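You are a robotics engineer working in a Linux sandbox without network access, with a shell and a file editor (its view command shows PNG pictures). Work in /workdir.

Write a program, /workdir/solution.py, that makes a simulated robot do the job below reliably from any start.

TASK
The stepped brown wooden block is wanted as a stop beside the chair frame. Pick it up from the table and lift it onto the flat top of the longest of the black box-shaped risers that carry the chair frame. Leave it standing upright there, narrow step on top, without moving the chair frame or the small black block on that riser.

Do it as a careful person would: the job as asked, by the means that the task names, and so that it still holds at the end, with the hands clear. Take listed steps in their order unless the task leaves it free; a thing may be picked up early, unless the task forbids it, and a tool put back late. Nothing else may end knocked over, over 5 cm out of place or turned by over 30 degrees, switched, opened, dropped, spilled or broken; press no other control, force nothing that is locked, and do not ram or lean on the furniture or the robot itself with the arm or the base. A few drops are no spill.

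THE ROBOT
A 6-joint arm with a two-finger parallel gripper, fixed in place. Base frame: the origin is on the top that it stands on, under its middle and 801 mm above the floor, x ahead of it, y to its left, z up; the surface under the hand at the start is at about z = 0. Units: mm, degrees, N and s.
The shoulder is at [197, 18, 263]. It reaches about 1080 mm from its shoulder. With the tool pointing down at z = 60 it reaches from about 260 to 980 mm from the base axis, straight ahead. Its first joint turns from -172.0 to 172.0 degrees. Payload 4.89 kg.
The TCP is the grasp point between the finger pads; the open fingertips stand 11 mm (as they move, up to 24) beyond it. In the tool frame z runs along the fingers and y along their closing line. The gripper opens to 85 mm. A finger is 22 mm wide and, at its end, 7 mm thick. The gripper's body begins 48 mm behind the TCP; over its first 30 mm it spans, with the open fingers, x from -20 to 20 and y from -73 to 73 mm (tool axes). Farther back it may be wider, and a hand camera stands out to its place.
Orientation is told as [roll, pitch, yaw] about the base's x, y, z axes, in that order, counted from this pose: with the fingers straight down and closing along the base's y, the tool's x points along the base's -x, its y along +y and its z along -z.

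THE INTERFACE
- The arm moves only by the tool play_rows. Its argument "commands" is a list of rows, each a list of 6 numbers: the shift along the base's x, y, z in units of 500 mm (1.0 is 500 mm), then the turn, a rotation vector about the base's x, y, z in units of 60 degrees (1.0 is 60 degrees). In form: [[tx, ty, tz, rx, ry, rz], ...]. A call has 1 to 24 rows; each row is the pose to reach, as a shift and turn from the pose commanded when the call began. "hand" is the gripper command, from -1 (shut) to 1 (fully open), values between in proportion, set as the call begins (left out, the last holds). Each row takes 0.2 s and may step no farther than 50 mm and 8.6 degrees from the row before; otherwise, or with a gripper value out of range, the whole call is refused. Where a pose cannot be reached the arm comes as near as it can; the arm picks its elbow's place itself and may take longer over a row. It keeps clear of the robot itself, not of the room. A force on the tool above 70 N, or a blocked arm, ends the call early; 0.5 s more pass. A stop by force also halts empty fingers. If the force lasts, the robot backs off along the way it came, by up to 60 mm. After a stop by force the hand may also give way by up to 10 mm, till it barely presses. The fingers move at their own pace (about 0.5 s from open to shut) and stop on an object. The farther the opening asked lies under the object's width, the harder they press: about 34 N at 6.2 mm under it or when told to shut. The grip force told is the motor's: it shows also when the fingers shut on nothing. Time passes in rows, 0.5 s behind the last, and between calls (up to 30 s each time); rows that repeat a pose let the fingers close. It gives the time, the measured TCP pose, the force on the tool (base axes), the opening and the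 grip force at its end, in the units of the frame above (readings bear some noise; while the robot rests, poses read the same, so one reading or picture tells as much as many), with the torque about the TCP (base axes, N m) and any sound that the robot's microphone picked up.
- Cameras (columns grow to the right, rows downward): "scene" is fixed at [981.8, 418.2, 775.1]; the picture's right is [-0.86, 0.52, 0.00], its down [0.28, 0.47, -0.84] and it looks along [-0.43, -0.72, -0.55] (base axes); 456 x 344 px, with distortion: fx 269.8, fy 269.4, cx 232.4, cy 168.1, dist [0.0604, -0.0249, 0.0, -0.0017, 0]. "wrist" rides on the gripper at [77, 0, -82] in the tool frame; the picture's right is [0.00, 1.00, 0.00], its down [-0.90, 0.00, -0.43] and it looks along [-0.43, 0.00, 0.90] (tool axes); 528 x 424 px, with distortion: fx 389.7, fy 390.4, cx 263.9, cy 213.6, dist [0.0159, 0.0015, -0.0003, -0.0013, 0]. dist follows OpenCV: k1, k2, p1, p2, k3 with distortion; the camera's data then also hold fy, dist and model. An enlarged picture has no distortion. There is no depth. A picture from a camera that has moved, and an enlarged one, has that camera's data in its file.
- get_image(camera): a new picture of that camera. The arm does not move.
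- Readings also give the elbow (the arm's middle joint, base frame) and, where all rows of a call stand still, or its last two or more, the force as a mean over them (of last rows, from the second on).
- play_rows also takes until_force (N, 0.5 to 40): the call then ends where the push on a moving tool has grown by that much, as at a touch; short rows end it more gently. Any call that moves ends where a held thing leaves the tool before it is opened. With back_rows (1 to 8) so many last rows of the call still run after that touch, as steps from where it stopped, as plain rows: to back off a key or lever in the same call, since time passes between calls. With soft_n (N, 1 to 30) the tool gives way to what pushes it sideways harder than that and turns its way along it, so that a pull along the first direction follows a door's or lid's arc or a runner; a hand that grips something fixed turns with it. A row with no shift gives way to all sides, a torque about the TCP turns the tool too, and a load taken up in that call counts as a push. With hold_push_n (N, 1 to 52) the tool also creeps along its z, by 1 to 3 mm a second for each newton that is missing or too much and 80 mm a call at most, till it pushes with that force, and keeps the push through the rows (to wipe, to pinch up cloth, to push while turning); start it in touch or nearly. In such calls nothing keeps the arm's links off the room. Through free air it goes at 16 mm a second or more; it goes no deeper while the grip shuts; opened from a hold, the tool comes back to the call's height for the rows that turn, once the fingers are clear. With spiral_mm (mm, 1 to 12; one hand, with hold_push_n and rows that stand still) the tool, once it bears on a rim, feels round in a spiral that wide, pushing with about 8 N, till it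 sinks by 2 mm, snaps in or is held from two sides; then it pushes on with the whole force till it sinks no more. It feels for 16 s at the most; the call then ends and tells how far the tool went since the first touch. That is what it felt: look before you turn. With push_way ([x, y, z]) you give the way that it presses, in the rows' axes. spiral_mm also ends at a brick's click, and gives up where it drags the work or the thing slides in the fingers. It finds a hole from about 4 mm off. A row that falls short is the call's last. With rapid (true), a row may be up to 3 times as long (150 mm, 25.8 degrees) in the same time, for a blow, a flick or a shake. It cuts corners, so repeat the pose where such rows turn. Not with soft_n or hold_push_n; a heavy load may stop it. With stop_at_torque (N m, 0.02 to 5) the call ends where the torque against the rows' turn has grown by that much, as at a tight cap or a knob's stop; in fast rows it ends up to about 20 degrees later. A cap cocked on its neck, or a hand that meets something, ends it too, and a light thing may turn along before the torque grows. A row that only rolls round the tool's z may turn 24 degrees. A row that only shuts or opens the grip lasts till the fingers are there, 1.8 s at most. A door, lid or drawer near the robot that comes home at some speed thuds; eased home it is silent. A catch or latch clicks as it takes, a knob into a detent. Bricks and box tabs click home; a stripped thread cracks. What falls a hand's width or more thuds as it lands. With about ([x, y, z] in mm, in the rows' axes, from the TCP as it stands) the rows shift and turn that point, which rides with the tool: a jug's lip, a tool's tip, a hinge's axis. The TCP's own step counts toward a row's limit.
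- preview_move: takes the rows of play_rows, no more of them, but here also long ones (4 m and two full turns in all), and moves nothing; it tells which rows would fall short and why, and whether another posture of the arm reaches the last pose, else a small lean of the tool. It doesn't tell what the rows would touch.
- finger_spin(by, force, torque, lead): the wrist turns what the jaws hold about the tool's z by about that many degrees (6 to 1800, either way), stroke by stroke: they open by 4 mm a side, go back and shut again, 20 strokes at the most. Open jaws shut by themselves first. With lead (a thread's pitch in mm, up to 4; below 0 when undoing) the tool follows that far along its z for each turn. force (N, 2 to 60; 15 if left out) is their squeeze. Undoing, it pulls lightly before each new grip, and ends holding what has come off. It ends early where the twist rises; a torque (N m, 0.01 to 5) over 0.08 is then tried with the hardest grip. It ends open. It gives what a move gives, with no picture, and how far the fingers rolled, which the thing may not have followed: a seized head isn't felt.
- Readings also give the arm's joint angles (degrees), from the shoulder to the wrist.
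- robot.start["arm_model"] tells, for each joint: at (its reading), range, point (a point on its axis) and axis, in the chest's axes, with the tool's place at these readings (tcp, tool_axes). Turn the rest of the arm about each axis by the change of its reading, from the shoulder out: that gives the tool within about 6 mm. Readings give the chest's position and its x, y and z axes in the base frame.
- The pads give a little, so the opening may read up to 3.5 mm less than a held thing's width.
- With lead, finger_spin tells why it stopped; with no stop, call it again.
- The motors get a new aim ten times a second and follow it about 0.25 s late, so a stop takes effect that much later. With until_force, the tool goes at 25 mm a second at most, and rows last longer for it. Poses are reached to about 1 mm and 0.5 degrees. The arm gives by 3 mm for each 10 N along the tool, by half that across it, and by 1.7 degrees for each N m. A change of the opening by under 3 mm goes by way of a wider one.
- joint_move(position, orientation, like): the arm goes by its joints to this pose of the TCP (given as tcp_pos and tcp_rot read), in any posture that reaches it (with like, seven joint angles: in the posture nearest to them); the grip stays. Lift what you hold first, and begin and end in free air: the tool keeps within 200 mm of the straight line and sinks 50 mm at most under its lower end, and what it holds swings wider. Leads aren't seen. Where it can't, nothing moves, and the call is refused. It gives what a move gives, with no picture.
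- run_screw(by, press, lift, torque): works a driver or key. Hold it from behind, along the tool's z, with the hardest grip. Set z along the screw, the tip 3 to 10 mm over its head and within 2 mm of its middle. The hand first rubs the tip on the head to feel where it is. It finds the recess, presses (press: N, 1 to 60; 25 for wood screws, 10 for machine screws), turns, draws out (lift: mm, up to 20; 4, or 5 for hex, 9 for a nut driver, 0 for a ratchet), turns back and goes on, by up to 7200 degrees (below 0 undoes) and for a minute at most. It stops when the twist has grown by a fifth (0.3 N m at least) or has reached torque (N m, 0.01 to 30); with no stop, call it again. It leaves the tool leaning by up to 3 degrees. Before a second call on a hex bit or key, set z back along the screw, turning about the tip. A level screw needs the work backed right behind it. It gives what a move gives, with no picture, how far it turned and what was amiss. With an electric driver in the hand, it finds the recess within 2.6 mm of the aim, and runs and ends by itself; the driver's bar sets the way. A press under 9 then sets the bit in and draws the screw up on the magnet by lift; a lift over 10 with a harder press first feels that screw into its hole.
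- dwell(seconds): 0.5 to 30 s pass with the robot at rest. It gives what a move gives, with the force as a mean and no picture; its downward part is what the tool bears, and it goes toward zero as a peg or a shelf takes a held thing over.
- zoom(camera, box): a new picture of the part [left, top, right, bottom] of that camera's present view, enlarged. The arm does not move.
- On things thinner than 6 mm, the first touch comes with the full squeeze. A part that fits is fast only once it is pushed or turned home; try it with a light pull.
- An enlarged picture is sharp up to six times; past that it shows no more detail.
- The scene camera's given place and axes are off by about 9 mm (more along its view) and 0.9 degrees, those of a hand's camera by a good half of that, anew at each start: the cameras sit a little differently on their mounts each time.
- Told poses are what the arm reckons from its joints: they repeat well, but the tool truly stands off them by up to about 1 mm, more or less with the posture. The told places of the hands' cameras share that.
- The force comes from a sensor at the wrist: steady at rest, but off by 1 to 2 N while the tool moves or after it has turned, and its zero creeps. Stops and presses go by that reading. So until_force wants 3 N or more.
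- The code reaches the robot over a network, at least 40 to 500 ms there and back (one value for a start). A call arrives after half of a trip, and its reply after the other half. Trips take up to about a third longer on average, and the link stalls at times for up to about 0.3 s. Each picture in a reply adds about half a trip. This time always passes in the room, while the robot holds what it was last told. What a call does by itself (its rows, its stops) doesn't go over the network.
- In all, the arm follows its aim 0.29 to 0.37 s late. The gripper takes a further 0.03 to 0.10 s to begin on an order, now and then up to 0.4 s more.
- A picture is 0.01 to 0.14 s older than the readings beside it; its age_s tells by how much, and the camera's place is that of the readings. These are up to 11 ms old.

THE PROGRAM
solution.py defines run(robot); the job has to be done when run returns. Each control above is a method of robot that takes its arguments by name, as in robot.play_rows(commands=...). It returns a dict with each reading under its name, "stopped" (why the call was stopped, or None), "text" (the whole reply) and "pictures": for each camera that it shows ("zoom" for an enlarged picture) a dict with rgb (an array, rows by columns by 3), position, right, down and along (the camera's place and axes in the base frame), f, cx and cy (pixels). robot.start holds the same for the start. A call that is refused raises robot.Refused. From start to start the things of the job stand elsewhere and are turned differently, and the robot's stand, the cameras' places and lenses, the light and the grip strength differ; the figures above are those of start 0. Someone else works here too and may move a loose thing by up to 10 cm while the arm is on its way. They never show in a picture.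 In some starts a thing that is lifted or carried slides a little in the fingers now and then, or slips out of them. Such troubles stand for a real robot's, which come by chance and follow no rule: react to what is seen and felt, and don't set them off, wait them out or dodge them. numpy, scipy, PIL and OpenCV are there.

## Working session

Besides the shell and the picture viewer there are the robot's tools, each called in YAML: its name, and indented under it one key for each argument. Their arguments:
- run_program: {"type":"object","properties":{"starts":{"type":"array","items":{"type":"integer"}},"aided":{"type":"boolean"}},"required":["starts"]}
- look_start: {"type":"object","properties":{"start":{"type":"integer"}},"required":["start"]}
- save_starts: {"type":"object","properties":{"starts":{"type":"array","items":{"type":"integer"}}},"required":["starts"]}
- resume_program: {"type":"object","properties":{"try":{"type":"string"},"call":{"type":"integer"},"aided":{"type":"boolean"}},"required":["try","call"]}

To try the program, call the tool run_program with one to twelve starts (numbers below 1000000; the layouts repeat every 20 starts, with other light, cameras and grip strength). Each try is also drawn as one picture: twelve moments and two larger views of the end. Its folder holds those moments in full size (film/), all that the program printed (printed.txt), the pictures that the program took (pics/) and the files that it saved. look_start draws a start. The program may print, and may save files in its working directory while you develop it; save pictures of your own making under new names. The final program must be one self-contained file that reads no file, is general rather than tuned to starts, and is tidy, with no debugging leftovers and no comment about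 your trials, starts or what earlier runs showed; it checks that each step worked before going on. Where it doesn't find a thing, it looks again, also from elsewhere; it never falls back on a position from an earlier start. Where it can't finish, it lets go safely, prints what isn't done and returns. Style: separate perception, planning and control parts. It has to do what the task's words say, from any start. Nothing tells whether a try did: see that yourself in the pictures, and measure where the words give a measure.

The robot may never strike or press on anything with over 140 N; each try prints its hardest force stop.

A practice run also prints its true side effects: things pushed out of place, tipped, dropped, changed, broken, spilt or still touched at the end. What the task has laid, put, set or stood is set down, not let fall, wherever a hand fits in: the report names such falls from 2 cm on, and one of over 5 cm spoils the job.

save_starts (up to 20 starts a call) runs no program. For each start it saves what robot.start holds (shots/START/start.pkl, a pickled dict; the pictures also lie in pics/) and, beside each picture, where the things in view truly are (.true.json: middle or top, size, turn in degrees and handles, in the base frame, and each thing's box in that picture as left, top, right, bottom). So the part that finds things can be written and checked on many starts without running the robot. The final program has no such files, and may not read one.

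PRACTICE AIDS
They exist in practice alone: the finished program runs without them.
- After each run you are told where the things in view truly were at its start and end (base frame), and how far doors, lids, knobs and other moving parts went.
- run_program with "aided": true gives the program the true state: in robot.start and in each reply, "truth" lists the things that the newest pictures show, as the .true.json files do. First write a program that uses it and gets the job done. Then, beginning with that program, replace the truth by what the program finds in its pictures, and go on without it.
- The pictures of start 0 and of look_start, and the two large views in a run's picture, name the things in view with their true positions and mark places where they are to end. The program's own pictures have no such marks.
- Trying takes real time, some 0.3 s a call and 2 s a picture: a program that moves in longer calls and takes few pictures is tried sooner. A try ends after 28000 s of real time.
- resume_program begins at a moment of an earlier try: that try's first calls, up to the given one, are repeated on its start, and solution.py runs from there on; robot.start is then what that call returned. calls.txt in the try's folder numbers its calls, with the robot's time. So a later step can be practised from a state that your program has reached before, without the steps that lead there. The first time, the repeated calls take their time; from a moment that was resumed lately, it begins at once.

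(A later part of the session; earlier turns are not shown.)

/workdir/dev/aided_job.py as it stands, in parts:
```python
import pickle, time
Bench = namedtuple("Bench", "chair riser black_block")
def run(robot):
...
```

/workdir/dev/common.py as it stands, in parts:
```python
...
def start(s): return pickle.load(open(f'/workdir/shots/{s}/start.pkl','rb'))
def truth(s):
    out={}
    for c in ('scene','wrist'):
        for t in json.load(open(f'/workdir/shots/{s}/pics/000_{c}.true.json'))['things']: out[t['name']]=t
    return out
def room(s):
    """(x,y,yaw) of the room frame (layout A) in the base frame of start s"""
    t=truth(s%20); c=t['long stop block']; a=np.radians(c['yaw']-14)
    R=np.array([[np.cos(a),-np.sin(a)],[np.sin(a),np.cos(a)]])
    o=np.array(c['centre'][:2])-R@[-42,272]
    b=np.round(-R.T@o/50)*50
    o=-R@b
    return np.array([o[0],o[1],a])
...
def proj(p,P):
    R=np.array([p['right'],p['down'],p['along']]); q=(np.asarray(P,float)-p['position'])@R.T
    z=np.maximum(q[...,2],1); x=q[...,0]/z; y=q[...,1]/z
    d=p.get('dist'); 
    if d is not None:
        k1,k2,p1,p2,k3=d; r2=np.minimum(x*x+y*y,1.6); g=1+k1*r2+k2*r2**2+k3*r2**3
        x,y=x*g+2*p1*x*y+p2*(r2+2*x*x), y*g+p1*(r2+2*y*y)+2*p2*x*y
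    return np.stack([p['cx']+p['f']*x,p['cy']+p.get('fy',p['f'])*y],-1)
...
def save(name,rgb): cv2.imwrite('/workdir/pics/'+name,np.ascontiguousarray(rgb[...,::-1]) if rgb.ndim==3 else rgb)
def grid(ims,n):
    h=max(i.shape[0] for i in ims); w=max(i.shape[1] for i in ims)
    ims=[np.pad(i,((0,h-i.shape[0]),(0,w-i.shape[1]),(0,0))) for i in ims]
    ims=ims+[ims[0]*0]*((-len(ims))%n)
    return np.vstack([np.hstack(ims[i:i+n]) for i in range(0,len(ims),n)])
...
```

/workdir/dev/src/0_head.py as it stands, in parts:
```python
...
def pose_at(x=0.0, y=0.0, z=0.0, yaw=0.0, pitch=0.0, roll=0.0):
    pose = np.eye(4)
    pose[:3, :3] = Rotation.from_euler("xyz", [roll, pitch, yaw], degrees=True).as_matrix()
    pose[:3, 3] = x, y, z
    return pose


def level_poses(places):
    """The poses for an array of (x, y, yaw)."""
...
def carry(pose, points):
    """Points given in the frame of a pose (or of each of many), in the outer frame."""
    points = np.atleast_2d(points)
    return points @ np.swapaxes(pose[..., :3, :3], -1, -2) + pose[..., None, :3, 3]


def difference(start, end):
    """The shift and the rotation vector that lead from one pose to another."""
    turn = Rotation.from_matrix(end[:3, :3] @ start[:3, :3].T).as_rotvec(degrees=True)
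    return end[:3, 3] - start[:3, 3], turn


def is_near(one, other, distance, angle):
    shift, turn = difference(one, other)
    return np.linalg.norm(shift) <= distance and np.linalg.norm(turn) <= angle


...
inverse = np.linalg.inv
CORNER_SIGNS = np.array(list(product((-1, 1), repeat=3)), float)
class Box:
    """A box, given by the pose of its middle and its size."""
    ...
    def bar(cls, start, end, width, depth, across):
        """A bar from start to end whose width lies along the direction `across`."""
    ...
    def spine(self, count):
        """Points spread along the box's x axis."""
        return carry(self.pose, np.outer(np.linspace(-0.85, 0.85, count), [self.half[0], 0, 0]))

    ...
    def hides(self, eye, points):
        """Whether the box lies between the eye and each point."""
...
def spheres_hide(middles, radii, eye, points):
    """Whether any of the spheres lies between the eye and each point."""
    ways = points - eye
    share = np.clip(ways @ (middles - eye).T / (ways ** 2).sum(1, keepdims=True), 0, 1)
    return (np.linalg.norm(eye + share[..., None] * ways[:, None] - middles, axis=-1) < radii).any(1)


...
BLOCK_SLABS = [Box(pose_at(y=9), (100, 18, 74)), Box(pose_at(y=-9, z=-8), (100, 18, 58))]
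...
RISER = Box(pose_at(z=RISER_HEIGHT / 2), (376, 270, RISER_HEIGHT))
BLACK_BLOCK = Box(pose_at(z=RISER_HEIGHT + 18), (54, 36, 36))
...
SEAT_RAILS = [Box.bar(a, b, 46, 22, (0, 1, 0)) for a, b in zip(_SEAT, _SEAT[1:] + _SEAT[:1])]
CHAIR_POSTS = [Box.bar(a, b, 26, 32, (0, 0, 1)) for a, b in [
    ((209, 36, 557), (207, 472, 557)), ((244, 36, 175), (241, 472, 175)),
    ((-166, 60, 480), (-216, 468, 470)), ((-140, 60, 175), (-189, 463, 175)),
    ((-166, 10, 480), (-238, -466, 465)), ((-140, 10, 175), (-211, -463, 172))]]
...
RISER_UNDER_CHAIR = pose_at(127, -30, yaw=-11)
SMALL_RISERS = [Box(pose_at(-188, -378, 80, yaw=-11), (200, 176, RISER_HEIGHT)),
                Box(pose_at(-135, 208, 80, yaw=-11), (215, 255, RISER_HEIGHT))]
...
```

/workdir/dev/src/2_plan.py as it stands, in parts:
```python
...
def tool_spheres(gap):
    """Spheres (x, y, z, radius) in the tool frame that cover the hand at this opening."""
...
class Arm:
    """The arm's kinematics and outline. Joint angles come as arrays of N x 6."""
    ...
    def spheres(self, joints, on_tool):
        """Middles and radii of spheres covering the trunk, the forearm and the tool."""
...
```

run_program:
  starts: [0,1,2,14]
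  aided: true

```text
start 0: the program ran to its end; ended at 58 s after 24 calls; force stops 0; side effects: none; picture: runs/005_start0/film.png
truly, at the start (base frame, mm): stepped wooden block middle [606.0, 124.0, 37.0], turned 159.0 degrees; long riser top top [382.0, -523.0, 159.0], turned 135.0 degrees; chair frame middle [409.0, -646.0, 366.0], turned 146.0 degrees; long stop block middle [403.0, -505.0, 178.0], turned 149.0 degrees; long riser block middle [321.0, -550.0, 80.0], turned 135.0 degrees
truly, at the end (base frame, mm): stepped wooden block middle [313.0, -458.0, 197.0], turned 105.0 degrees; long riser top top [382.0, -523.0, 159.0], turned 135.0 degrees; chair frame middle [409.0, -646.0, 366.0], turned 146.0 degrees; long stop block middle [403.0, -505.0, 178.0], turned 149.0 degrees; long riser block middle [321.0, -550.0, 80.0], turned 135.0 degrees
tilt 0 spot [ 56. 302. 197.]
shut 38.2 z 37.1 gap 36.5 33.5 rel [-1.  1.  0.] tilt 1 
lift 40.4 z 81.9 gap 36.5 33.1 rel [-0.  1. -0.] tilt 1 
over 48.7 z 241.5 gap 36.5 33.8 rel [-0.  2. -0.] tilt 2 
down 52.8 z 197.5 gap 36.5 33.6 rel [-0.  1. -1.] tilt 2 stopped in row 13: the force on the tool changed by as much as was asked; the commanded pose now lies on the row's line, as far along as the tool got

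start 1: the program ran to its end; ended at 50 s after 21 calls; force stops 0; side effects: mdf stop is still touched; picture: runs/005_start1/film.png
truly, at the start (base frame, mm): stepped wooden block middle [367.0, -181.0, 37.0], turned -117.0 degrees; long riser top top [-40.0, 300.0, 159.0], turned 0.0 degrees; chair frame middle [-146.0, 367.0, 366.0], turned 11.0 degrees; long stop block middle [-42.0, 272.0, 178.0], turned 14.0 degrees
truly, at the end (base frame, mm): stepped wooden block middle [363.0, -179.0, 39.0], turned -119.0 degrees; long riser top top [-40.0, 300.0, 159.0], turned 0.0 degrees; chair frame middle [-146.0, 367.0, 366.0], turned 11.0 degrees; long stop block middle [-42.0, 272.0, 178.0], turned 14.0 degrees; long spacer block middle [500.0, -150.0, 25.0], turned 0.0 degrees
tilt 32 spot [ 50. 308. 197.]
shut 45.3 z 51.0 gap 36.8 29.9 rel [-7.  0. 12.] tilt 1 
lift 47.9 z 95.8 gap 18.8 29.9 rel [-30.  -4.  48.] tilt 8 
GAVE UP clock: 47.9; tcp_pos: [366.6, -181.1, 95.8]; tcp_rot: [-0.1, 32.3, -116.7]; wrist_force: [-0.3, 0.3, 0.2]; torque: [-0.06, -0.02, -0.04]; finger_gap: 18.8; grasp_force: 29.9; joint angles: [-70.3, 10.5, 0.0, 139.8, 126.7, 67.3, 41.6]; elbow: [93.1, -71.0, 681.2]; joints allow a turn about the tool's z of: [1
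fail 47.9 z 95.8 gap 18.8 29.9 rel [-30.  -4.  48.] tilt 8

start 2: the program ran to its end; ended at 56 s after 26 calls; force stops 0; side effects: none; picture: runs/005_start2/film.png
truly, at the start (base frame, mm): stepped wooden block middle [406.0, -178.0, 37.0], turned 149.0 degrees; long riser top top [-40.0, 300.0, 159.0], turned 0.0 degrees; chair frame middle [-146.0, 367.0, 366.0], turned 11.0 degrees; long stop block middle [-42.0, 272.0, 178.0], turned 14.0 degrees; long spacer block middle [500.0, -150.0, 25.0], turned 0.0 degrees
truly, at the end (base frame, mm): stepped wooden block middle [50.0, 308.0, 197.0], turned -168.0 degrees; long riser top top [-40.0, 300.0, 159.0], turned 0.0 degrees; chair frame middle [-146.0, 367.0, 366.0], turned 11.0 degrees; long stop block middle [-42.0, 272.0, 178.0], turned 14.0 degrees; long riser block middle [-16.0, 362.0, 80.0], turned 0.0 degrees
tilt 32 spot [ 50. 308. 197.]
shut 39.0 z 51.2 gap 36.8 23.7 rel [-7.  0. 12.] tilt 1 
lift 40.6 z 95.5 gap 36.8 23.1 rel [-6. -0. 12.] tilt 1 
over 48.1 z 256.0 gap 36.8 23.4 rel [-7.  0. 12.] tilt 1 
down 51.8 z 211.5 gap 36.4 23.1 rel [-6.  0. 12.] tilt 1 stopped in row 13: the force on the tool changed by as much as was asked; the commanded pose now lies on the row's line, as far along as the tool got

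start 14: the program ran to its end; ended at 44 s after 20 calls; force stops 0; side effects: mdf stop tipped; picture: runs/005_start14/film.png
truly, at the start (base frame, mm): stepped wooden block middle [501.0, 153.0, 37.0], turned -93.0 degrees; long riser top top [417.0, -488.0, 159.0], turned 135.0 degrees; chair frame middle [444.0, -611.0, 366.0], turned 146.0 degrees; long stop block middle [438.0, -470.0, 178.0], turned 149.0 degrees; long riser block middle [356.0, -515.0, 80.0], turned 135.0 degrees
truly, at the end (base frame, mm): stepped wooden block middle [435.0, -119.0, 18.0], turned 163.0 degrees; long riser top top [417.0, -488.0, 159.0], turned 135.0 degrees; chair frame middle [444.0, -611.0, 366.0], turned 146.0 degrees; long stop block middle [438.0, -470.0, 178.0], turned 149.0 degrees; long riser block middle [356.0, -515.0, 80.0], turned 135.0 degrees
tilt 0 spot [ 56. 302. 197.]
shut 33.1 z 37.3 gap 36.7 26.1 rel [0. 2. 0.] tilt 1 
lift 35.2 z 81.4 gap 36.7 26.3 rel [-1.  2.  0.] tilt 1 
GAVE UP short clock: 43.2; tcp_pos: [383.2, -277.3, 224.4]; tcp_rot: [0.2, 0.0, -40.0]; wrist_force: [2.7, 0.6, -2.1]; torque: [0.0, 0.52, 0.02]; finger_gap: 0.0; grasp_force: 21.7; joint angles: [-59.0, -2.6, 0.0, 126.9, 124.2, 89.9, -19.0]; elbow: [56.1, 19.9, 688.1]; joints allow a turn about the tool's z of: [19
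fail 43.2 z 224.4 gap 0.0 21.7 rel [ 62. 154. 207.] tilt 90 stopped in row 11: the held thing left the tool; the commanded pose is now the measured one
```

```bash
cd /workdir/dev; python3 -c "
from common import *
ims=[]
for s,tags in [(0,['riser','pre','over','end']),(2,['riser','pre','over','end']),(14,['riser','block']),(1,['lift'])]:
    for tag,r,rd in pickle.load(open(f'../runs/005_start{s}/log.pkl','rb')):
        if tag in tags and 'wrist' in r['pictures']:
            im=cv2.resize(r['pictures']['wrist']['rgb'],None,fx=.7,fy=.7,interpolation=cv2.INTER_AREA); cv2.putText(im,f'{s} {tag}',(5,15),0,.5,(0,255,0)); ims.append(im)
save('o.png',grid(ims,5))
"
```

```text
(no output)
```

View /workdir/pics/o.png

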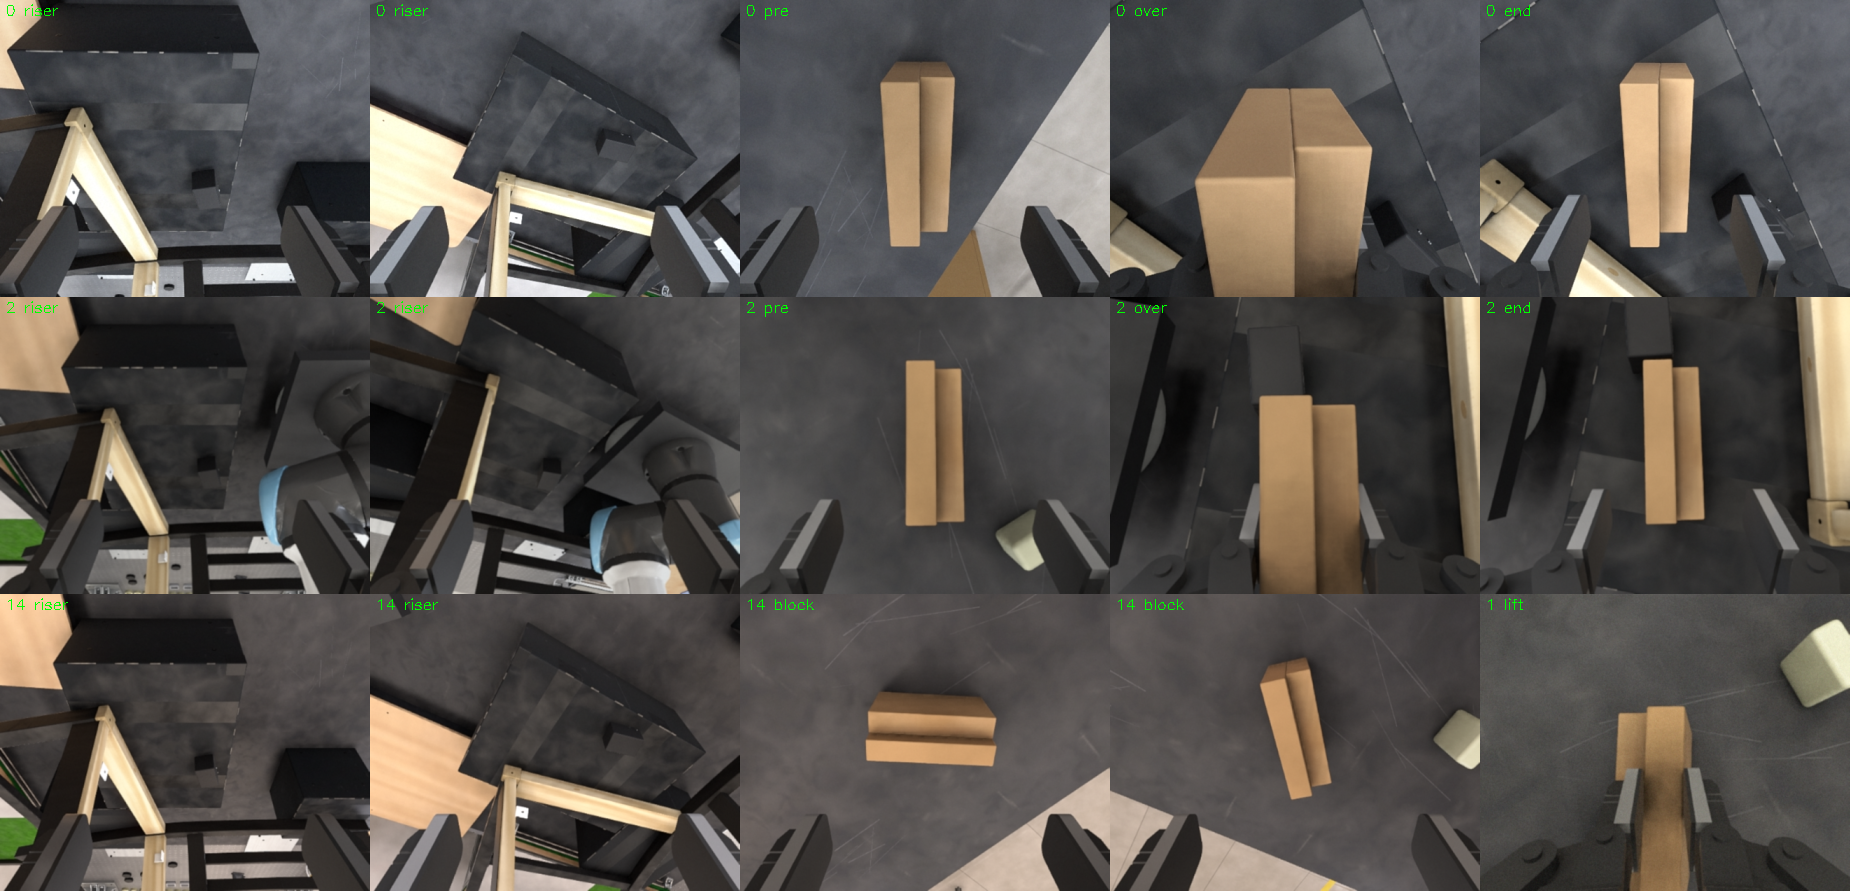

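save_starts:
  starts: [20,21,22,23,24,25,26,27,28,29,30,31,32,33,34,35,36,37,38,39]

```text
shots/20: start.pkl, pics/000_scene.true.json, pics/000_wrist.true.json
shots/21: start.pkl, pics/000_scene.true.json, pics/000_wrist.true.json
shots/22: start.pkl, pics/000_scene.true.json, pics/000_wrist.true.json
shots/23: start.pkl, pics/000_scene.true.json, pics/000_wrist.true.json
shots/24: start.pkl, pics/000_scene.true.json, pics/000_wrist.true.json
shots/25: start.pkl, pics/000_scene.true.json, pics/000_wrist.true.json
shots/26: start.pkl, pics/000_scene.true.json, pics/000_wrist.true.json
shots/27: start.pkl, pics/000_scene.true.json, pics/000_wrist.true.json
shots/28: start.pkl, pics/000_scene.true.json, pics/000_wrist.true.json
shots/29: start.pkl, pics/000_scene.true.json, pics/000_wrist.true.json
shots/30: start.pkl, pics/000_scene.true.json, pics/000_wrist.true.json
shots/31: start.pkl, pics/000_scene.true.json, pics/000_wrist.true.json
shots/32: start.pkl, pics/000_scene.true.json, pics/000_wrist.true.json
shots/33: start.pkl, pics/000_scene.true.json, pics/000_wrist.true.json
shots/34: start.pkl, pics/000_scene.true.json, pics/000_wrist.true.json
shots/35: start.pkl, pics/000_scene.true.json, pics/000_wrist.true.json
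shots/36: start.pkl, pics/000_scene.true.json, pics/000_wrist.true.json
shots/37: start.pkl, pics/000_scene.true.json, pics/000_wrist.true.json
shots/38: start.pkl, pics/000_scene.true.json, pics/000_wrist.true.json
shots/39: start.pkl, pics/000_scene.true.json, pics/000_wrist.true.json
```

save_starts:
  starts: [40,41,42,43,44,45,46,47,48,49,50,51,52,53,54,55,56,57,58,59]

```text
shots/40: start.pkl, pics/000_scene.true.json, pics/000_wrist.true.json
shots/41: start.pkl, pics/000_scene.true.json, pics/000_wrist.true.json
shots/42: start.pkl, pics/000_scene.true.json, pics/000_wrist.true.json
shots/43: start.pkl, pics/000_scene.true.json, pics/000_wrist.true.json
shots/44: start.pkl, pics/000_scene.true.json, pics/000_wrist.true.json
shots/45: start.pkl, pics/000_scene.true.json, pics/000_wrist.true.json
shots/46: start.pkl, pics/000_scene.true.json, pics/000_wrist.true.json
shots/47: start.pkl, pics/000_scene.true.json, pics/000_wrist.true.json
shots/48: start.pkl, pics/000_scene.true.json, pics/000_wrist.true.json
shots/49: start.pkl, pics/000_scene.true.json, pics/000_wrist.true.json
shots/50: start.pkl, pics/000_scene.true.json, pics/000_wrist.true.json
shots/51: start.pkl, pics/000_scene.true.json, pics/000_wrist.true.json
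shots/52: start.pkl, pics/000_scene.true.json, pics/000_wrist.true.json
shots/53: start.pkl, pics/000_scene.true.json, pics/000_wrist.true.json
shots/54: start.pkl, pics/000_scene.true.json, pics/000_wrist.true.json
shots/55: start.pkl, pics/000_scene.true.json, pics/000_wrist.true.json
shots/56: start.pkl, pics/000_scene.true.json, pics/000_wrist.true.json
shots/57: start.pkl, pics/000_scene.true.json, pics/000_wrist.true.json
shots/58: start.pkl, pics/000_scene.true.json, pics/000_wrist.true.json
shots/59: start.pkl, pics/000_scene.true.json, pics/000_wrist.true.json
```

```bash
cd /workdir/dev; cat > t_col.py <<'EOF'
exec(open('src/0_head.py').read())
import common as C, pickle
np.set_printoptions(precision=2,suppress=True,linewidth=200)
for s in (0,20,40,5,25,45,2,22,42): 
    st=C.start(s); print(s,st['pictures']['scene']['position'],st['pictures']['scene']['f'],st['tcp_pos'],C.truth(s)['stepped wooden block']['centre'])
def feats(rgb):
    L=np.log(cv2.GaussianBlur(rgb.astype(np.float32),(0,0),.7)+4); lum=L.mean(2)
    lo,hi=np.percentile(lum,[12,40]); m=(lum>=lo)&(lum<=hi); ref=np.median(L[m],0); return L-ref,np.exp(ref)
rows={k:[] for k in ('ref','rail','block','post','riser','board','wall')}
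for s in range(60):
    p=C.start(s)['pictures']['scene']; F,ref=feats(p['rgb']); r=C.room(s); W=pose_at(r[0],r[1],yaw=np.degrees(r[2])); ch=W@pose_at(-146,367,yaw=11)
    def at(P,q=50):
        uv=C.proj(p,P).round().astype(int); uv=np.clip(uv,0,[455,343]); f=F[uv[:,1],uv[:,0]]
        return np.percentile(np.c_[f.mean(1),f[:,0]-f[:,1],f[:,1]-f[:,2]],q,axis=0)
    rows['ref'].append(ref); rows['rail'].append(at(np.vstack([b.at(ch).spine(9) for b in SEAT_RAILS]),85))
    b=C.truth(s)['stepped wooden block']; rows['block'].append(at(carry(pose_at(*b['centre'],yaw=b['yaw']),CORNER_SIGNS*[20,5,15])))
    rows['post'].append(at(np.vstack([b.at(ch).spine(9) for b in CHAIR_POSTS]),30)); rows['riser'].append(at(carry(W@pose_at(-16,362,50),CORNER_SIGNS*[100,80,10])))
    rows['board'].append(at(carry(W@pose_at(300,650,43),CORNER_SIGNS*[50,50,0]))); rows['wall'].append(at(carry(W@pose_at(-100,600,750),CORNER_SIGNS*[50,50,50])))
for k,v in rows.items(): print(k,np.percentile(v,[2,15,50,85,98],axis=0).T.round(2).tolist())
for s in (0,1,2,14):
    for tag,r,rd in pickle.load(open(f'../runs/005_start{s}/log.pkl','rb')):
        if tag in('block','shut'):
            p=r['pictures']['wrist']; F,ref=feats(p['rgb']); b=[t for t in r['truth'] if 'stepped' in t['name']][0]
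            print(s,tag,ref.round(),at(carry(pose_at(*b['centre'],yaw=b['yaw']),CORNER_SIGNS*[20,5,15])))
        if tag=='riser':
            p=r['pictures']['wrist']; F,ref=feats(p['rgb']); r=C.room(s); W=pose_at(r[0],r[1],yaw=np.degrees(r[2])); ch=W@pose_at(-146,367,yaw=11)
            print(s,'rail',ref.round(),at(SEAT_RAILS[0].at(ch).spine(9)),'board',at(carry(W@pose_at(200,560,43),CORNER_SIGNS*[10,10,0])))
EOF
python3 t_col.py
```

```text
0 [981.8 418.2 775.1] 269.8 [258.8, -478.7, 442.1] [606.0, 124.0, 37.0]
20 [1200.2  270.4  686.4] 241.9 [575.1, 148.9, 449.3] [606.0, 124.0, 37.0]
40 [997.3 480.  602.4] 260.5 [256.0, -437.8, 412.4] [606.0, 124.0, 37.0]
5 [2376.2  254.4  865.2] 463.4 [522.3, 195.8, 438.9] [306.0, -228.0, 37.0]
25 [1445.2  408.3  875.2] 333.5 [553.7, -314.9, 390.5] [306.0, -228.0, 37.0]
45 [1087.7 -159.6  569.2] 267.4 [490.1, 265.0, 449.9] [306.0, -228.0, 37.0]
2 [-570.4 1238.9  519.8] 292.3 [430.2, 63.2, 349.5] [406.0, -178.0, 37.0]
22 [1054.1  675.8  727.9] 434.4 [616.8, -80.2, 439.5] [406.0, -178.0, 37.0]
42 [1058.3  120.7  706. ] 248.4 [419.3, 124.9, 438.7] [406.0, -178.0, 37.0]
ref [[43.38, 46.75, 51.64, 59.14, 67.71], [41.39, 45.16, 50.57, 56.92, 63.63], [40.31, 44.32, 50.66, 56.47, 63.2]]
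rail [[0.48, 0.67, 1.0, 1.11, 1.16], [0.08, 0.09, 0.11, 0.14, 0.18], [0.18, 0.2, 0.23, 0.26, 0.28]]
block [[-0.1, 0.06, 0.38, 0.59, 0.72], [0.08, 0.21, 0.23, 0.25, 0.26], [0.07, 0.3, 0.33, 0.35, 0.38]]
post [[-1.21, -0.92, -0.32, 0.04, 0.3], [-0.01, 0.0, 0.01, 0.03, 0.06], [-0.02, 0.01, 0.02, 0.04, 0.08]]
riser [[-1.49, -1.31, -0.95, -0.81, -0.61], [-0.1, -0.08, -0.05, -0.01, 0.05], [-0.11, -0.1, -0.06, -0.01, 0.02]]
board [[-0.17, 0.69, 0.99, 1.04, 1.12], [-0.01, 0.14, 0.16, 0.18, 0.18], [0.06, 0.19, 0.25, 0.27, 0.28]]
wall [[0.18, 0.85, 1.13, 1.29, 1.34], [-0.04, -0.02, -0.0, 0.01, 0.04], [-0.03, -0.01, 0.01, 0.04, 0.05]]
0 rail [52. 50. 50.] [1.37 0.04 0.14] board [1.48 0.06 0.14]
0 rail [67. 69. 72.] [0.96 0.08 0.19] board [1.23 0.06 0.21]
0 block [77. 79. 84.] [0.67 0.22 0.33]
0 block [77. 79. 84.] [0.75 0.21 0.33]
0 shut [77. 79. 84.] [0.27 0.24 0.35]
1 rail [46. 45. 42.] [1.6  0.04 0.18] board [1.52 0.13 0.2 ]
1 rail [56. 54. 51.] [ 1.5  -0.03  0.15] board [1.3  0.13 0.2 ]
1 block [74. 73. 71.] [0.75 0.21 0.34]
1 block [76. 75. 73.] [0.41 0.23 0.35]
1 shut [73. 71. 68.] [0.17 0.21 0.33]
2 rail [42. 41. 40.] [1.53 0.1  0.24] board [1.42 0.16 0.23]
2 rail [37. 36. 35.] [0.17 0.12 0.2 ] board [1.41 0.14 0.23]
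2 block [65. 64. 64.] [0.64 0.22 0.36]
2 block [72. 71. 71.] [0.49 0.22 0.34]
2 shut [58. 57. 58.] [0.53 0.23 0.36]
14 rail [49. 45. 43.] [ 1.6  -0.    0.16] board [1.49 0.12 0.21]
14 rail [58. 55. 54.] [1.12 0.08 0.19] board [1.22 0.16 0.24]
14 block [88. 82. 81.] [0.46 0.21 0.34]
14 block [75. 70. 70.] [0.55 0.22 0.36]
14 shut [77. 73. 72.] [0.6  0.21 0.36]
```

```bash
cd /workdir/dev; cat > src/1_see.py <<'EOF'
# ======================================================================================
# Perception
# ======================================================================================

Bench = namedtuple("Bench", "chair riser black_block")
Sighting = namedtuple("Sighting", "score pose")

ON_SURFACE = np.eye(6)[[0, 1, 5]]   # the freedom of a resting thing: x, y and yaw
IN_FINGERS = np.eye(6)[[0, 2, 4]]   # that of a held thing: tool x, tool z and pitch


def nudge(change):
    """The pose for a small shift and rotation vector."""
    pose = np.eye(4)
    pose[:3, :3] = cv2.Rodrigues(np.radians(change[3:]))[0]
    pose[:3, 3] = change[:3]
    return pose


class Picture:
    """An undistorted picture, with its colours taken relative to the dark grey table."""

    def __init__(self, data, robot_spheres):
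        self.told = np.eye(4)
        self.told[:3] = np.column_stack([data[key] for key in ("right", "down", "along", "position")])
        self.pose = self.told
        self.focal = np.array([data["f"], data.get("fy", data["f"])])
        self.centre = np.array([data["cx"], data["cy"]])
        self.size = np.array(data["rgb"].shape[1::-1])
        lens = np.vstack([np.column_stack([np.diag(self.focal), self.centre]), [0, 0, 1]])
        maps = cv2.initUndistortRectifyMap(lens, np.array(data.get("dist", [0] * 5), float), None,
                                           lens, tuple(self.size.tolist()), cv2.CV_32F)
        rgb = cv2.remap(np.float32(data["rgb"]), *maps, cv2.INTER_LINEAR, None, cv2.BORDER_REPLICATE)
        levels = np.log(cv2.GaussianBlur(rgb, (0, 0), 0.7) + 4)
        grey = levels[np.abs(levels[..., 0] - levels[..., 2]) < 0.3]
        grey = grey if len(grey) > 1000 else levels.reshape(-1, 3)
        low, high = np.percentile(grey.mean(1), [15, 45])
        levels -= np.median(grey[(grey.mean(1) >= low) & (grey.mean(1) <= high)], 0)
        self.light = levels.mean(2)
        self.warmth = levels[..., 0] - levels[..., 2]
        self.redness = levels[..., 0] - levels[..., 1]
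        middles, radii = robot_spheres
        outside = np.linalg.norm(middles - self.eye, axis=1) > radii + 10
        self.robot = middles[outside], radii[outside]
        self._slopes = {}

    @property
    def eye(self):
        return self.pose[:3, 3]

    def project(self, points):
        local = (points - self.eye) @ self.pose[:3, :3]
        return self.centre + self.focal * local[..., :2] / np.maximum(local[..., 2:], 1)

    def on_level(self, pixels, height):
        """Where the rays through these pixels meet a level plane."""
        flat = (np.asarray(pixels, float) - self.centre) / self.focal
        rays = flat @ self.pose[:3, :2].T + self.pose[:3, 2]
        return self.eye + rays * (height - self.eye[2]) / np.minimum(rays[..., 2:], -1e-3)

    def scale(self, point):
        """Pixels to the mm at that point."""
        return self.focal[0] / max((point - self.eye) @ self.pose[:3, 2], 1)

    def holds(self, pixels):
        return ((pixels > 3) & (pixels < self.size - 4)).all(-1)

    def shows(self, points, boxes=()):
        """Whether points are in the picture, hidden neither by the robot nor by the boxes."""
        seen = self.holds(self.project(points)) & ~spheres_hide(*self.robot, self.eye, points)
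        for box in boxes:
            seen &= ~box.hides(self.eye, points)
        return seen

    @staticmethod
    def read(layer, pixels):
        return ndimage.map_coordinates(layer, [pixels[..., 1], pixels[..., 0]], order=1)

    def edge_normals(self, points, onward):
        pixels = self.project(points)
        along = self.project(onward) - pixels
        along /= np.linalg.norm(along, axis=-1, keepdims=True) + 1e-9
        return pixels, along[..., ::-1] * [1, -1]

    def edge_strength(self, pixels, normals, blur):
        """The step in brightness and colour across an edge with these normals."""
        if blur not in self._slopes:
            self._slopes[blur] = [[2.5 * blur * ndimage.gaussian_filter(layer, blur, order)
                                   for order in ((0, 1), (1, 0))]
                                  for layer in (self.light, np.maximum(self.warmth, 0.1))]
        strength = 0
        for slopes in self._slopes[blur]:
            dx, dy = (self.read(slope, pixels) for slope in slopes)
            across = np.abs(dx * normals[..., 0] + dy * normals[..., 1])
            along = np.abs(dx * normals[..., 1] - dy * normals[..., 0])
            strength = strength + np.maximum(across - 1.5 * along, 0)
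        return strength


class Outline:
    """Points along the edges of a thing made of boxes, for matching it to pictures."""

    def __init__(self, boxes, spacing):
        self.boxes = boxes
        rows = []
        for box, axis, a, b in product(boxes, range(3), (-1, 1), (-1, 1)):
            way, first, second = np.roll(np.eye(3), -axis, 0)
            count = max(2, int(2 * box.half[axis] / spacing))
            for share in (2 * np.arange(count) + 1) / count - 1:
                point = (share * way + a * first + b * second) * box.half
                rows.append(carry(box.pose, point + [0 * way, way, a * first, b * second]))
        self.points, self.onward, *beside = np.swapaxes(rows, 0, 1)
        self.faces = [points - self.points for points in beside]

    def support(self, picture, poses, blur, others=()):
        """For each pose, from 0 to 1, how well the picture's edges bear it out."""
        points = carry(poses, self.points)
        pixels, normals = picture.edge_normals(points, carry(poses, self.onward))
        if len(poses) == 1:
            seen = picture.shows(points[0], [*others, *(box.at(poses[0]) for box in self.boxes)])
        else:
            to_eye = (picture.eye - points) @ poses[:, :3, :3]
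            seen = np.any([(to_eye * face).sum(-1) > 0 for face in self.faces], 0)
        strength = np.tanh(picture.edge_strength(pixels, normals, blur) / 0.15)
        return (strength * seen).sum(-1) / np.maximum(seen.sum(-1), len(self.points) / 6)

    def search(self, pictures, poses, blur):
        """The best borne out of many poses."""
        parts = np.array_split(poses, len(poses) // 1000 + 1)
        scores = np.mean([np.concatenate([self.support(picture, part, blur) for part in parts])
                          for picture in pictures], 0)
        return Sighting(scores.max(), poses[scores.argmax()])

    def match(self, picture, pose, reach, others=()):
        """Pair the visible points with edges up to `reach` pixels away.
        Gives a function that tells the misses, in weighted pixels, for a pose."""
        seen = picture.shows(carry(pose, self.points), [*others, *(box.at(pose) for box in self.boxes)])
        points = self.points[seen]
        pixels, normals = picture.edge_normals(carry(pose, points), carry(pose, self.onward[seen]))
        offsets = np.linspace(-reach, reach, 25)
        strength = picture.edge_strength(pixels + offsets[:, None, None] * normals, normals, 1.0)
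        best = (strength * np.exp(-(offsets[:, None] / reach) ** 2 / 2)).argmax(0)
        found = pixels + offsets[best, None] * normals
        weight = np.tanh(strength.max(0) / 0.15)
        return lambda at: weight * ((picture.project(carry(at, points)) - found) * normals).sum(1)

    def refine(self, pictures, pose, reaches, others=(), freedom=ON_SURFACE, axes=np.eye(3)):
        """Settle a pose onto the edges, moving it only as `freedom` allows along the axes."""
        for reach in reaches:
            pivot = pose.copy()
            pivot[:3, :3] = axes
            rest = inverse(pivot) @ pose
            matches = [self.match(picture, pose, reach, others) for picture in pictures]

            def misses(change):
                moved = pivot @ nudge(change @ freedom) @ rest
                return np.concatenate([change / 10] + [match(moved) for match in matches])

            fit = least_squares(misses, np.zeros(len(freedom)), loss="cauchy", f_scale=reach / 3,
                                max_nfev=8)
            pose = pivot @ nudge(fit.x @ freedom) @ rest
        return pose


BLOCK_OUTLINE = Outline(BLOCK_SLABS, 4)
RISER_OUTLINE = Outline([RISER], 10)
BLACK_BLOCK_OUTLINE = Outline([BLACK_BLOCK], 9)
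SEAT_OUTLINE = Outline(SEAT_RAILS[:2], 20)
BENCH_OUTLINE = Outline([*SEAT_RAILS, *CHAIR_POSTS, RISER.at(RISER_UNDER_CHAIR)], 40)


def poses_around(pose, reach, step, swing, turn):
    shifts = np.arange(-reach, reach + 1e-6, step)
    return pose @ level_poses(list(product(shifts, shifts, np.arange(-swing, swing + 1e-6, turn))))


def find_chair(picture):
    """Likely poses of the chair frame in a picture of the room, the best first.

    Every place and turn around the robot is tried for pale wood along the seat rails, dark
    bars along the posts and black where the risers stand; the edges decide among the best."""
    pixels_a_mm = picture.focal[0] / np.linalg.norm(picture.eye - [0, 0, 300])
    wide, slack = (np.ones((2 * int(mm * pixels_a_mm) + 1,) * 2, np.uint8) for mm in (38, 9))
    thin_warm = cv2.morphologyEx(picture.warmth, cv2.MORPH_TOPHAT, wide)
    thin_dark = cv2.morphologyEx(picture.light, cv2.MORPH_BLACKHAT, wide)
    wood = np.clip((thin_warm - 0.1) / 0.12, 0, 1) * (picture.light > 0.1) * (picture.warmth > 0.17)
    black = np.clip((-0.2 - picture.light) / 0.5, 0, 1)
    bars = np.clip(thin_dark / 0.6, 0.3, 1) * (picture.light < 0.35)
    risers = [RISER.at(RISER_UNDER_CHAIR), *SMALL_RISERS]
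    cues = [(0.5, cv2.dilate(wood, slack), np.vstack([bar.spine(9) for bar in SEAT_RAILS])),
            (0.3, cv2.dilate(bars, slack), np.vstack([bar.spine(7) for bar in CHAIR_POSTS])),
            (0.2, black, np.vstack([box.spine(5) - [0, 0, 40] for box in risers]))]

    step, count, pad = 15, 141, 40
    line = step * (np.arange(count + 2 * pad) - count // 2 - pad)
    ground = np.stack(np.meshgrid(line, line, [0], indexing="ij"), -1)[:, :, 0]
    yaws = np.arange(0, 360, 3)
    votes = np.zeros((len(yaws), count, count), np.float32)
    for weight, layer, points in cues:
        for point in points:
            plan = picture.read(layer, picture.project(ground + [0, 0, point[2]])) * weight / len(points)
            turned = carry(level_poses([(0, 0, yaw) for yaw in yaws]), point)[:, 0, :2]
            for vote, (i, j) in zip(votes, np.rint(turned / step).astype(int) + pad):
                vote += plan[i:i + count, j:j + count]

    peaks = np.argwhere(votes == ndimage.maximum_filter(votes, 7, mode=("wrap", "nearest", "nearest")))
    found = []
    for k, i, j in peaks[np.argsort(-votes[tuple(peaks.T)])[:6]]:
        pose = pose_at(line[i + pad], line[j + pad], yaw=yaws[k])
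        pose = BENCH_OUTLINE.search([picture], poses_around(pose, 32, 8, 4, 2), 1.5).pose
        pose = BENCH_OUTLINE.refine([picture], pose, (3, 2))
        found.append(Sighting((votes[k, i, j] + BENCH_OUTLINE.support(picture, pose[None], 1.5)[0]) / 2, pose))
    return sorted(found, key=lambda sighting: -sighting.score)


def find_riser(picture, chair):
    """The long riser in a close picture, near where the chair frame needs it."""
    bars = [bar.at(chair) for bar in SEAT_RAILS + CHAIR_POSTS]
    pose = RISER_OUTLINE.search([picture], poses_around(chair @ RISER_UNDER_CHAIR, 66, 6, 8, 2), 3.0).pose
    pose = RISER_OUTLINE.refine([picture], pose, (8, 6, 4, 3), bars, np.eye(6) * [1, 1, 1, 0.15, 0.15, 1])
    return Sighting(RISER_OUTLINE.support(picture, pose[None], 1.0, bars)[0], pose)


def calibrate(pictures, risers, chair):
    """The riser's pose and the camera's offset on its mount that fit all the pictures at once."""
    bars = [bar.at(chair) for bar in SEAT_RAILS + CHAIR_POSTS]
    matches = [RISER_OUTLINE.match(picture, riser, 2.5, bars) for picture, riser in zip(pictures, risers)]
    first = risers[0]
    level = pose_at(*first[:2, 3], yaw=np.degrees(np.arctan2(first[1, 0], first[0, 0])))

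    def misses(change):
        for picture in pictures:
            picture.pose = picture.told @ nudge(change[3:])
        riser = level @ nudge(change[:3] @ ON_SURFACE)
        edges = np.concatenate([match(riser) for match in matches])
        return np.r_[change[3:] / [3, 3, 4, 0.35, 0.35, 0.35], 0.6 * edges / (1 + edges ** 2) ** 0.25]

    change = least_squares(misses, np.zeros(9), max_nfev=60).x
    misses(change)
    return level @ nudge(change[:3] @ ON_SURFACE), nudge(change[3:])


def find_seat(pictures, riser):
    """The chair frame, by the seat rails that stand on the riser."""
    chair = riser @ inverse(RISER_UNDER_CHAIR)
    return SEAT_OUTLINE.search(pictures, poses_around(chair, 24, 3, 4, 1), 2.0)


def find_black_block(pictures, riser, chair):
    """The small black block, anywhere on the riser in front of the chair frame."""
    poses = riser @ level_poses(list(product(range(-170, 171, 5), range(-120, 121, 5), range(0, 180, 15))))
    poses = poses[(inverse(chair) @ poses)[:, 1, 3] < -15]
    light = np.mean([picture.read(picture.light, picture.project(carry(poses, BLACK_BLOCK.spine(3)))).max(1)
                     for picture in pictures], 0)
    pose = BLACK_BLOCK_OUTLINE.search(pictures, poses[light < np.median(light) + 0.3], 2.0).pose
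    pose = BLACK_BLOCK_OUTLINE.refine(pictures, pose, (4, 2))
    return Sighting(np.mean([BLACK_BLOCK_OUTLINE.support(picture, pose[None], 1.0)[0]
                             for picture in pictures]), pose)


EOF
cat > lib.py <<'EOF'
for _f in ('0_head','1_see','2_plan'): exec(open(f'/workdir/dev/src/{_f}.py').read())
import common as C, pickle, time, sys, glob
np.set_printoptions(precision=2,suppress=True,linewidth=200)
def roomW(s): r=C.room(s); return pose_at(r[0],r[1],yaw=np.degrees(r[2]))
def mkpic(arm,data,rd):
    q=np.array(rd['joint angles'],float)[arm.moving]; parts=arm.spheres(q,tool_spheres(rd['finger_gap']))
    return Picture(data,(np.vstack([m[0] for m,_ in parts]),np.concatenate([r for _,r in parts])))
def err(true,est): d,w=difference(true,est); return np.r_[d@true[:3,:3],w[2]].round(1)
def draw(im,pic,outline,pose,col=(0,255,0)):
    P=carry(pose,outline.points); ok=pic.shows(P,[b.at(pose) for b in outline.boxes])
    for u in pic.project(P[ok]).round().astype(int): im[u[1],u[0]]=col
def shown(pic):
    r=pic.light+(pic.warmth+pic.redness)/3; return np.clip(np.exp(np.stack([r,r-pic.redness,r-pic.warmth],-1)*.8)*80,0,255).astype(np.uint8)
EOF
cat > t_chair.py <<'EOF'
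from lib import *
out=[]
for s in range(int(sys.argv[1]),int(sys.argv[2])):
    st=C.start(s); arm=Arm(st); p=mkpic(arm,st['pictures']['scene'],st); t=time.time(); f=find_chair(p); ch=roomW(s)@pose_at(-146,367,yaw=11)
    riv=[x.score for x in f if not is_near(x.pose,ch,70,8)]
    e=err(ch,f[0].pose); out.append([s,*e,f[0].score,max(riv+[0]),time.time()-t])
    if np.hypot(*e[:2])>35 or abs(e[3])>3 or f[0].score-max(riv+[0])<.08: print(np.array(out[-1]))
out=np.array(out); print('abs err pct 50/90/100',np.percentile(np.abs(out[:,1:]),[0,50,90,100],axis=0))
EOF
python3 t_chair.py 0 60
```

```text
[  0.    -1.9  -52.1    0.    -1.2    0.71   0.5    1.35]
[  3.   -41.6  -34.     0.    -0.8    0.64   0.48   1.14]
[  4.    12.7  -36.2    0.     1.4    0.76   0.57   1.38]
[  8.   -17.    39.3    0.     0.2    0.8    0.68   1.07]
[ 11.   -50.2   -2.5    0.     0.3    0.72   0.63   1.09]
[15.   39.8  -7.9   0.   -1.    0.75  0.53  1.06]
[ 17.    56.9  -30.8    0.    -0.7    0.79   0.71   1.06]
[ 21.   -56.1   36.1    0.    -0.1    0.74   0.73   1.2 ]
[ 22.   -14.4   -8.9    0.     3.2    0.74   0.6    1.1 ]
[23.    6.8  39.1   0.   -0.7   0.67  0.49  1.07]
[26.   48.   11.5   0.   -0.9   0.78  0.72  1.15]
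[ 29.    15.9  -17.1    0.     1.4    0.77   0.71   1.04]
[ 31.  -80.5  17.3   0.    1.1   0.7   0.7   2. ]
[ 32.   -31.3   21.4    0.     3.7    0.67   0.46   1.92]
[34.   14.8   2.4   0.    3.7   0.83  0.67  1.09]
[ 35.   -18.2   11.4    0.     1.5    0.74   0.66   1.11]
[36.   37.6   4.3   0.   -0.8   0.65  0.56  1.1 ]
[ 37.    47.3  -16.     0.     0.2    0.74   0.61   1.02]
[ 41.   -93.7   33.2    0.    -4.6    0.72   0.72   1.63]
[ 46.   -42.6   39.5    0.    -0.5    0.81   0.63   1.53]
[49.   21.6  39.3   0.    0.1   0.74  0.52  1.06]
[ 50.   -24.9    6.9    0.     1.2    0.76   0.71   1.03]
[51.    1.5  -4.2   0.   -0.8   0.8   0.74  1.04]
[53.   21.8  51.6   0.   -1.3   0.64  0.5   1.04]
[ 54.   -12.8   76.8    0.     2.2    0.67   0.67   1.02]
[ 57.   -37.6    7.4    0.     0.9    0.78   0.66   1.05]
[59.   -2.2  62.3   0.   -3.    0.68  0.63  1.05]
abs err pct 50/90/100 [[ 0.1   0.2   0.    0.    0.64  0.46  0.99]
 [13.9  13.3   0.    0.7   0.76  0.6   1.1 ]
 [47.37 39.3   0.    2.21  0.81  0.71  1.6 ]
 [93.7  76.8   0.    4.6   0.86  0.74  2.  ]]
```

```bash
cd /workdir/dev; cat > t_riser.py <<'EOF'
from lib import *
ims=[]
for s in (0,1,2,14):
    st=C.start(s); arm=Arm(st); W=roomW(s); log=pickle.load(open(f'../runs/005_start{s}/log.pkl','rb'))
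    chair=find_chair(mkpic(arm,st['pictures']['scene'],st))[0].pose
    pics=[mkpic(arm,r['pictures']['wrist'],rd) for tag,r,rd in log if tag=='riser']; t=time.time()
    rs=[find_riser(p,chair) for p in pics]; R=W@pose_at(-16,362)
    print(s,[(round(r.score,2),err(R,r.pose)) for r in rs],round(time.time()-t,1))
    riser,mount=calibrate(pics,[r.pose for r in rs],chair); print('  riser',err(R,riser),'mount',np.concatenate(difference(np.eye(4),mount)))
    seat=find_seat(pics,riser); bb=find_black_block(pics,riser,seat.pose)
    print('  seat',round(seat.score,2),err(W@pose_at(-146,367,yaw=11),seat.pose),'black',round(bb.score,2),err(W@pose_at(-42,272,yaw=14),bb.pose),round(time.time()-t,1))
    for p in pics:
        im=shown(p); draw(im,p,RISER_OUTLINE,riser); draw(im,p,Outline(SEAT_RAILS,3),seat.pose,(255,0,0)); draw(im,p,Outline([BLACK_BLOCK],3),bb.pose,(0,255,255)); ims.append(im)
    for tag,r,rd in log:
        if tag in('block','pre','low'):
            p=mkpic(arm,r['pictures']['wrist'],rd); p.pose=p.told@mount; b=[t for t in r['truth'] if 'stepped' in t['name']][0]; B=pose_at(*b['centre'],yaw=b['yaw'])
            e=BLOCK_OUTLINE.refine([p],B,(10,6,3,2)); 
            sc=[Outline([BLOCK_SLABS[0],Box(pose_at(y=-9,z=h/2-37),(100,18,h))],4) for h in (54,56,58,60,62)]
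            print('    ',tag,err(B,e),np.array([o.support(p,o.refine([p],e,(4,2))[None],1.0)[0] for o in sc]))
C.save('o.png',C.grid(ims[:6],3))
EOF
python3 t_riser.py
```

```text
0 [(np.float64(0.76), array([-3.9,  6.3,  1.5, -0.4])), (np.float64(0.71), array([ 0.9,  9.8,  2.5, -0.2]))] 1.1
  riser [ 1.5  2.3  0.  -0.2] mount [ 2.44  2.48 -1.33  0.78  0.1  -0.06]
  seat 0.55 [-1.3 14.6  0.  -0.2] black 0.6 [-0.1  2.   0.  -0.6] 2.2
     block [ 0.5  1.2  0.  -0.3] [0.67 0.67 0.73 0.78 0.79]
     block [-0.   1.4  0.   0.1] [0.77 0.77 0.83 0.92 0.93]
     pre [ 0.4  1.3  0.  -0.3] [0.71 0.75 0.78 0.79 0.8 ]
     low [ 0.4  1.3  0.  -0.4] [0.57 0.57 0.57 0.58 0.62]
1 [(np.float64(0.79), array([ 1.7,  2. , -5.8,  0.4])), (np.float64(0.71), array([ 2.8,  6.6, -1. , -0.2]))] 1.1
  riser [-1.1  0.1  0.   0.2] mount [-0.86  7.12 -0.61  0.09  0.17  0.26]
  seat 0.6 [ 7.4  9.2  0.  -0.8] black 0.58 [-2.5 -1.9  0.   2.2] 2.3
     block [ 1.3 -0.   0.  -0. ] [0.78 0.79 0.84 0.88 0.89]
     block [1.  1.6 0.  0.8] [0.78 0.8  0.82 0.82 0.82]
     pre [ 4.2 -1.3  0.   0.7] [0.91 0.93 0.94 0.95 0.95]
     low [ 1.7 -1.8  0.   0.6] [0.78 0.78 0.82 0.89 0.91]
2 [(np.float64(0.78), array([-8.3, -7.3, -7.6,  0.1])), (np.float64(0.76), array([-0.9, -6.9, -3.5, -0.3]))] 1.2
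  riser [-1.1  1.8  0.  -0.4] mount [-4.68  2.84 -7.59  0.26 -0.4   0.08]
  seat 0.54 [ 8.2 12.1  0.  -1.4] black 0.55 [-2.3  0.4  0.   2. ] 2.3
     block [ 1.8 -0.7  0.   0.6] [0.62 0.64 0.7  0.71 0.72]
     block [ 1.  -1.7  0.  -0. ] [0.77 0.78 0.79 0.88 0.89]
     pre [-3.1 -0.5  0.   0.3] [0.78 0.84 0.89 0.89 0.91]
     low [-1.6 -0.6  0.   0.5] [0.6  0.62 0.68 0.86 0.92]
14 [(np.float64(0.81), array([-0.8, -3. ,  5.6, -0.2])), (np.float64(0.67), array([-6.6, -3.8,  5. ,  0.1]))] 1.7
  riser [-3.6 -1.1  0.  -0.1] mount [ 0.15  0.59  5.93  0.22 -0.28 -0.13]
  seat 0.59 [-7.  15.2  0.  -1.1] black 0.55 [-5.6  0.1  0.  -0.6] 3.9
     block [-4.5  6.5  0.   0.4] [0.76 0.84 0.88 0.92 0.94]
     block [-5.1 -1.1  0.   0.1] [0.82 0.8  0.81 0.84 0.87]
     pre [-4.9 -3.3  0.   0.3] [0.75 0.78 0.81 0.83 0.85]
     low [  0.4   6.5   0.  -10.5] [0.24 0.24 0.25 0.26 0.26]
```

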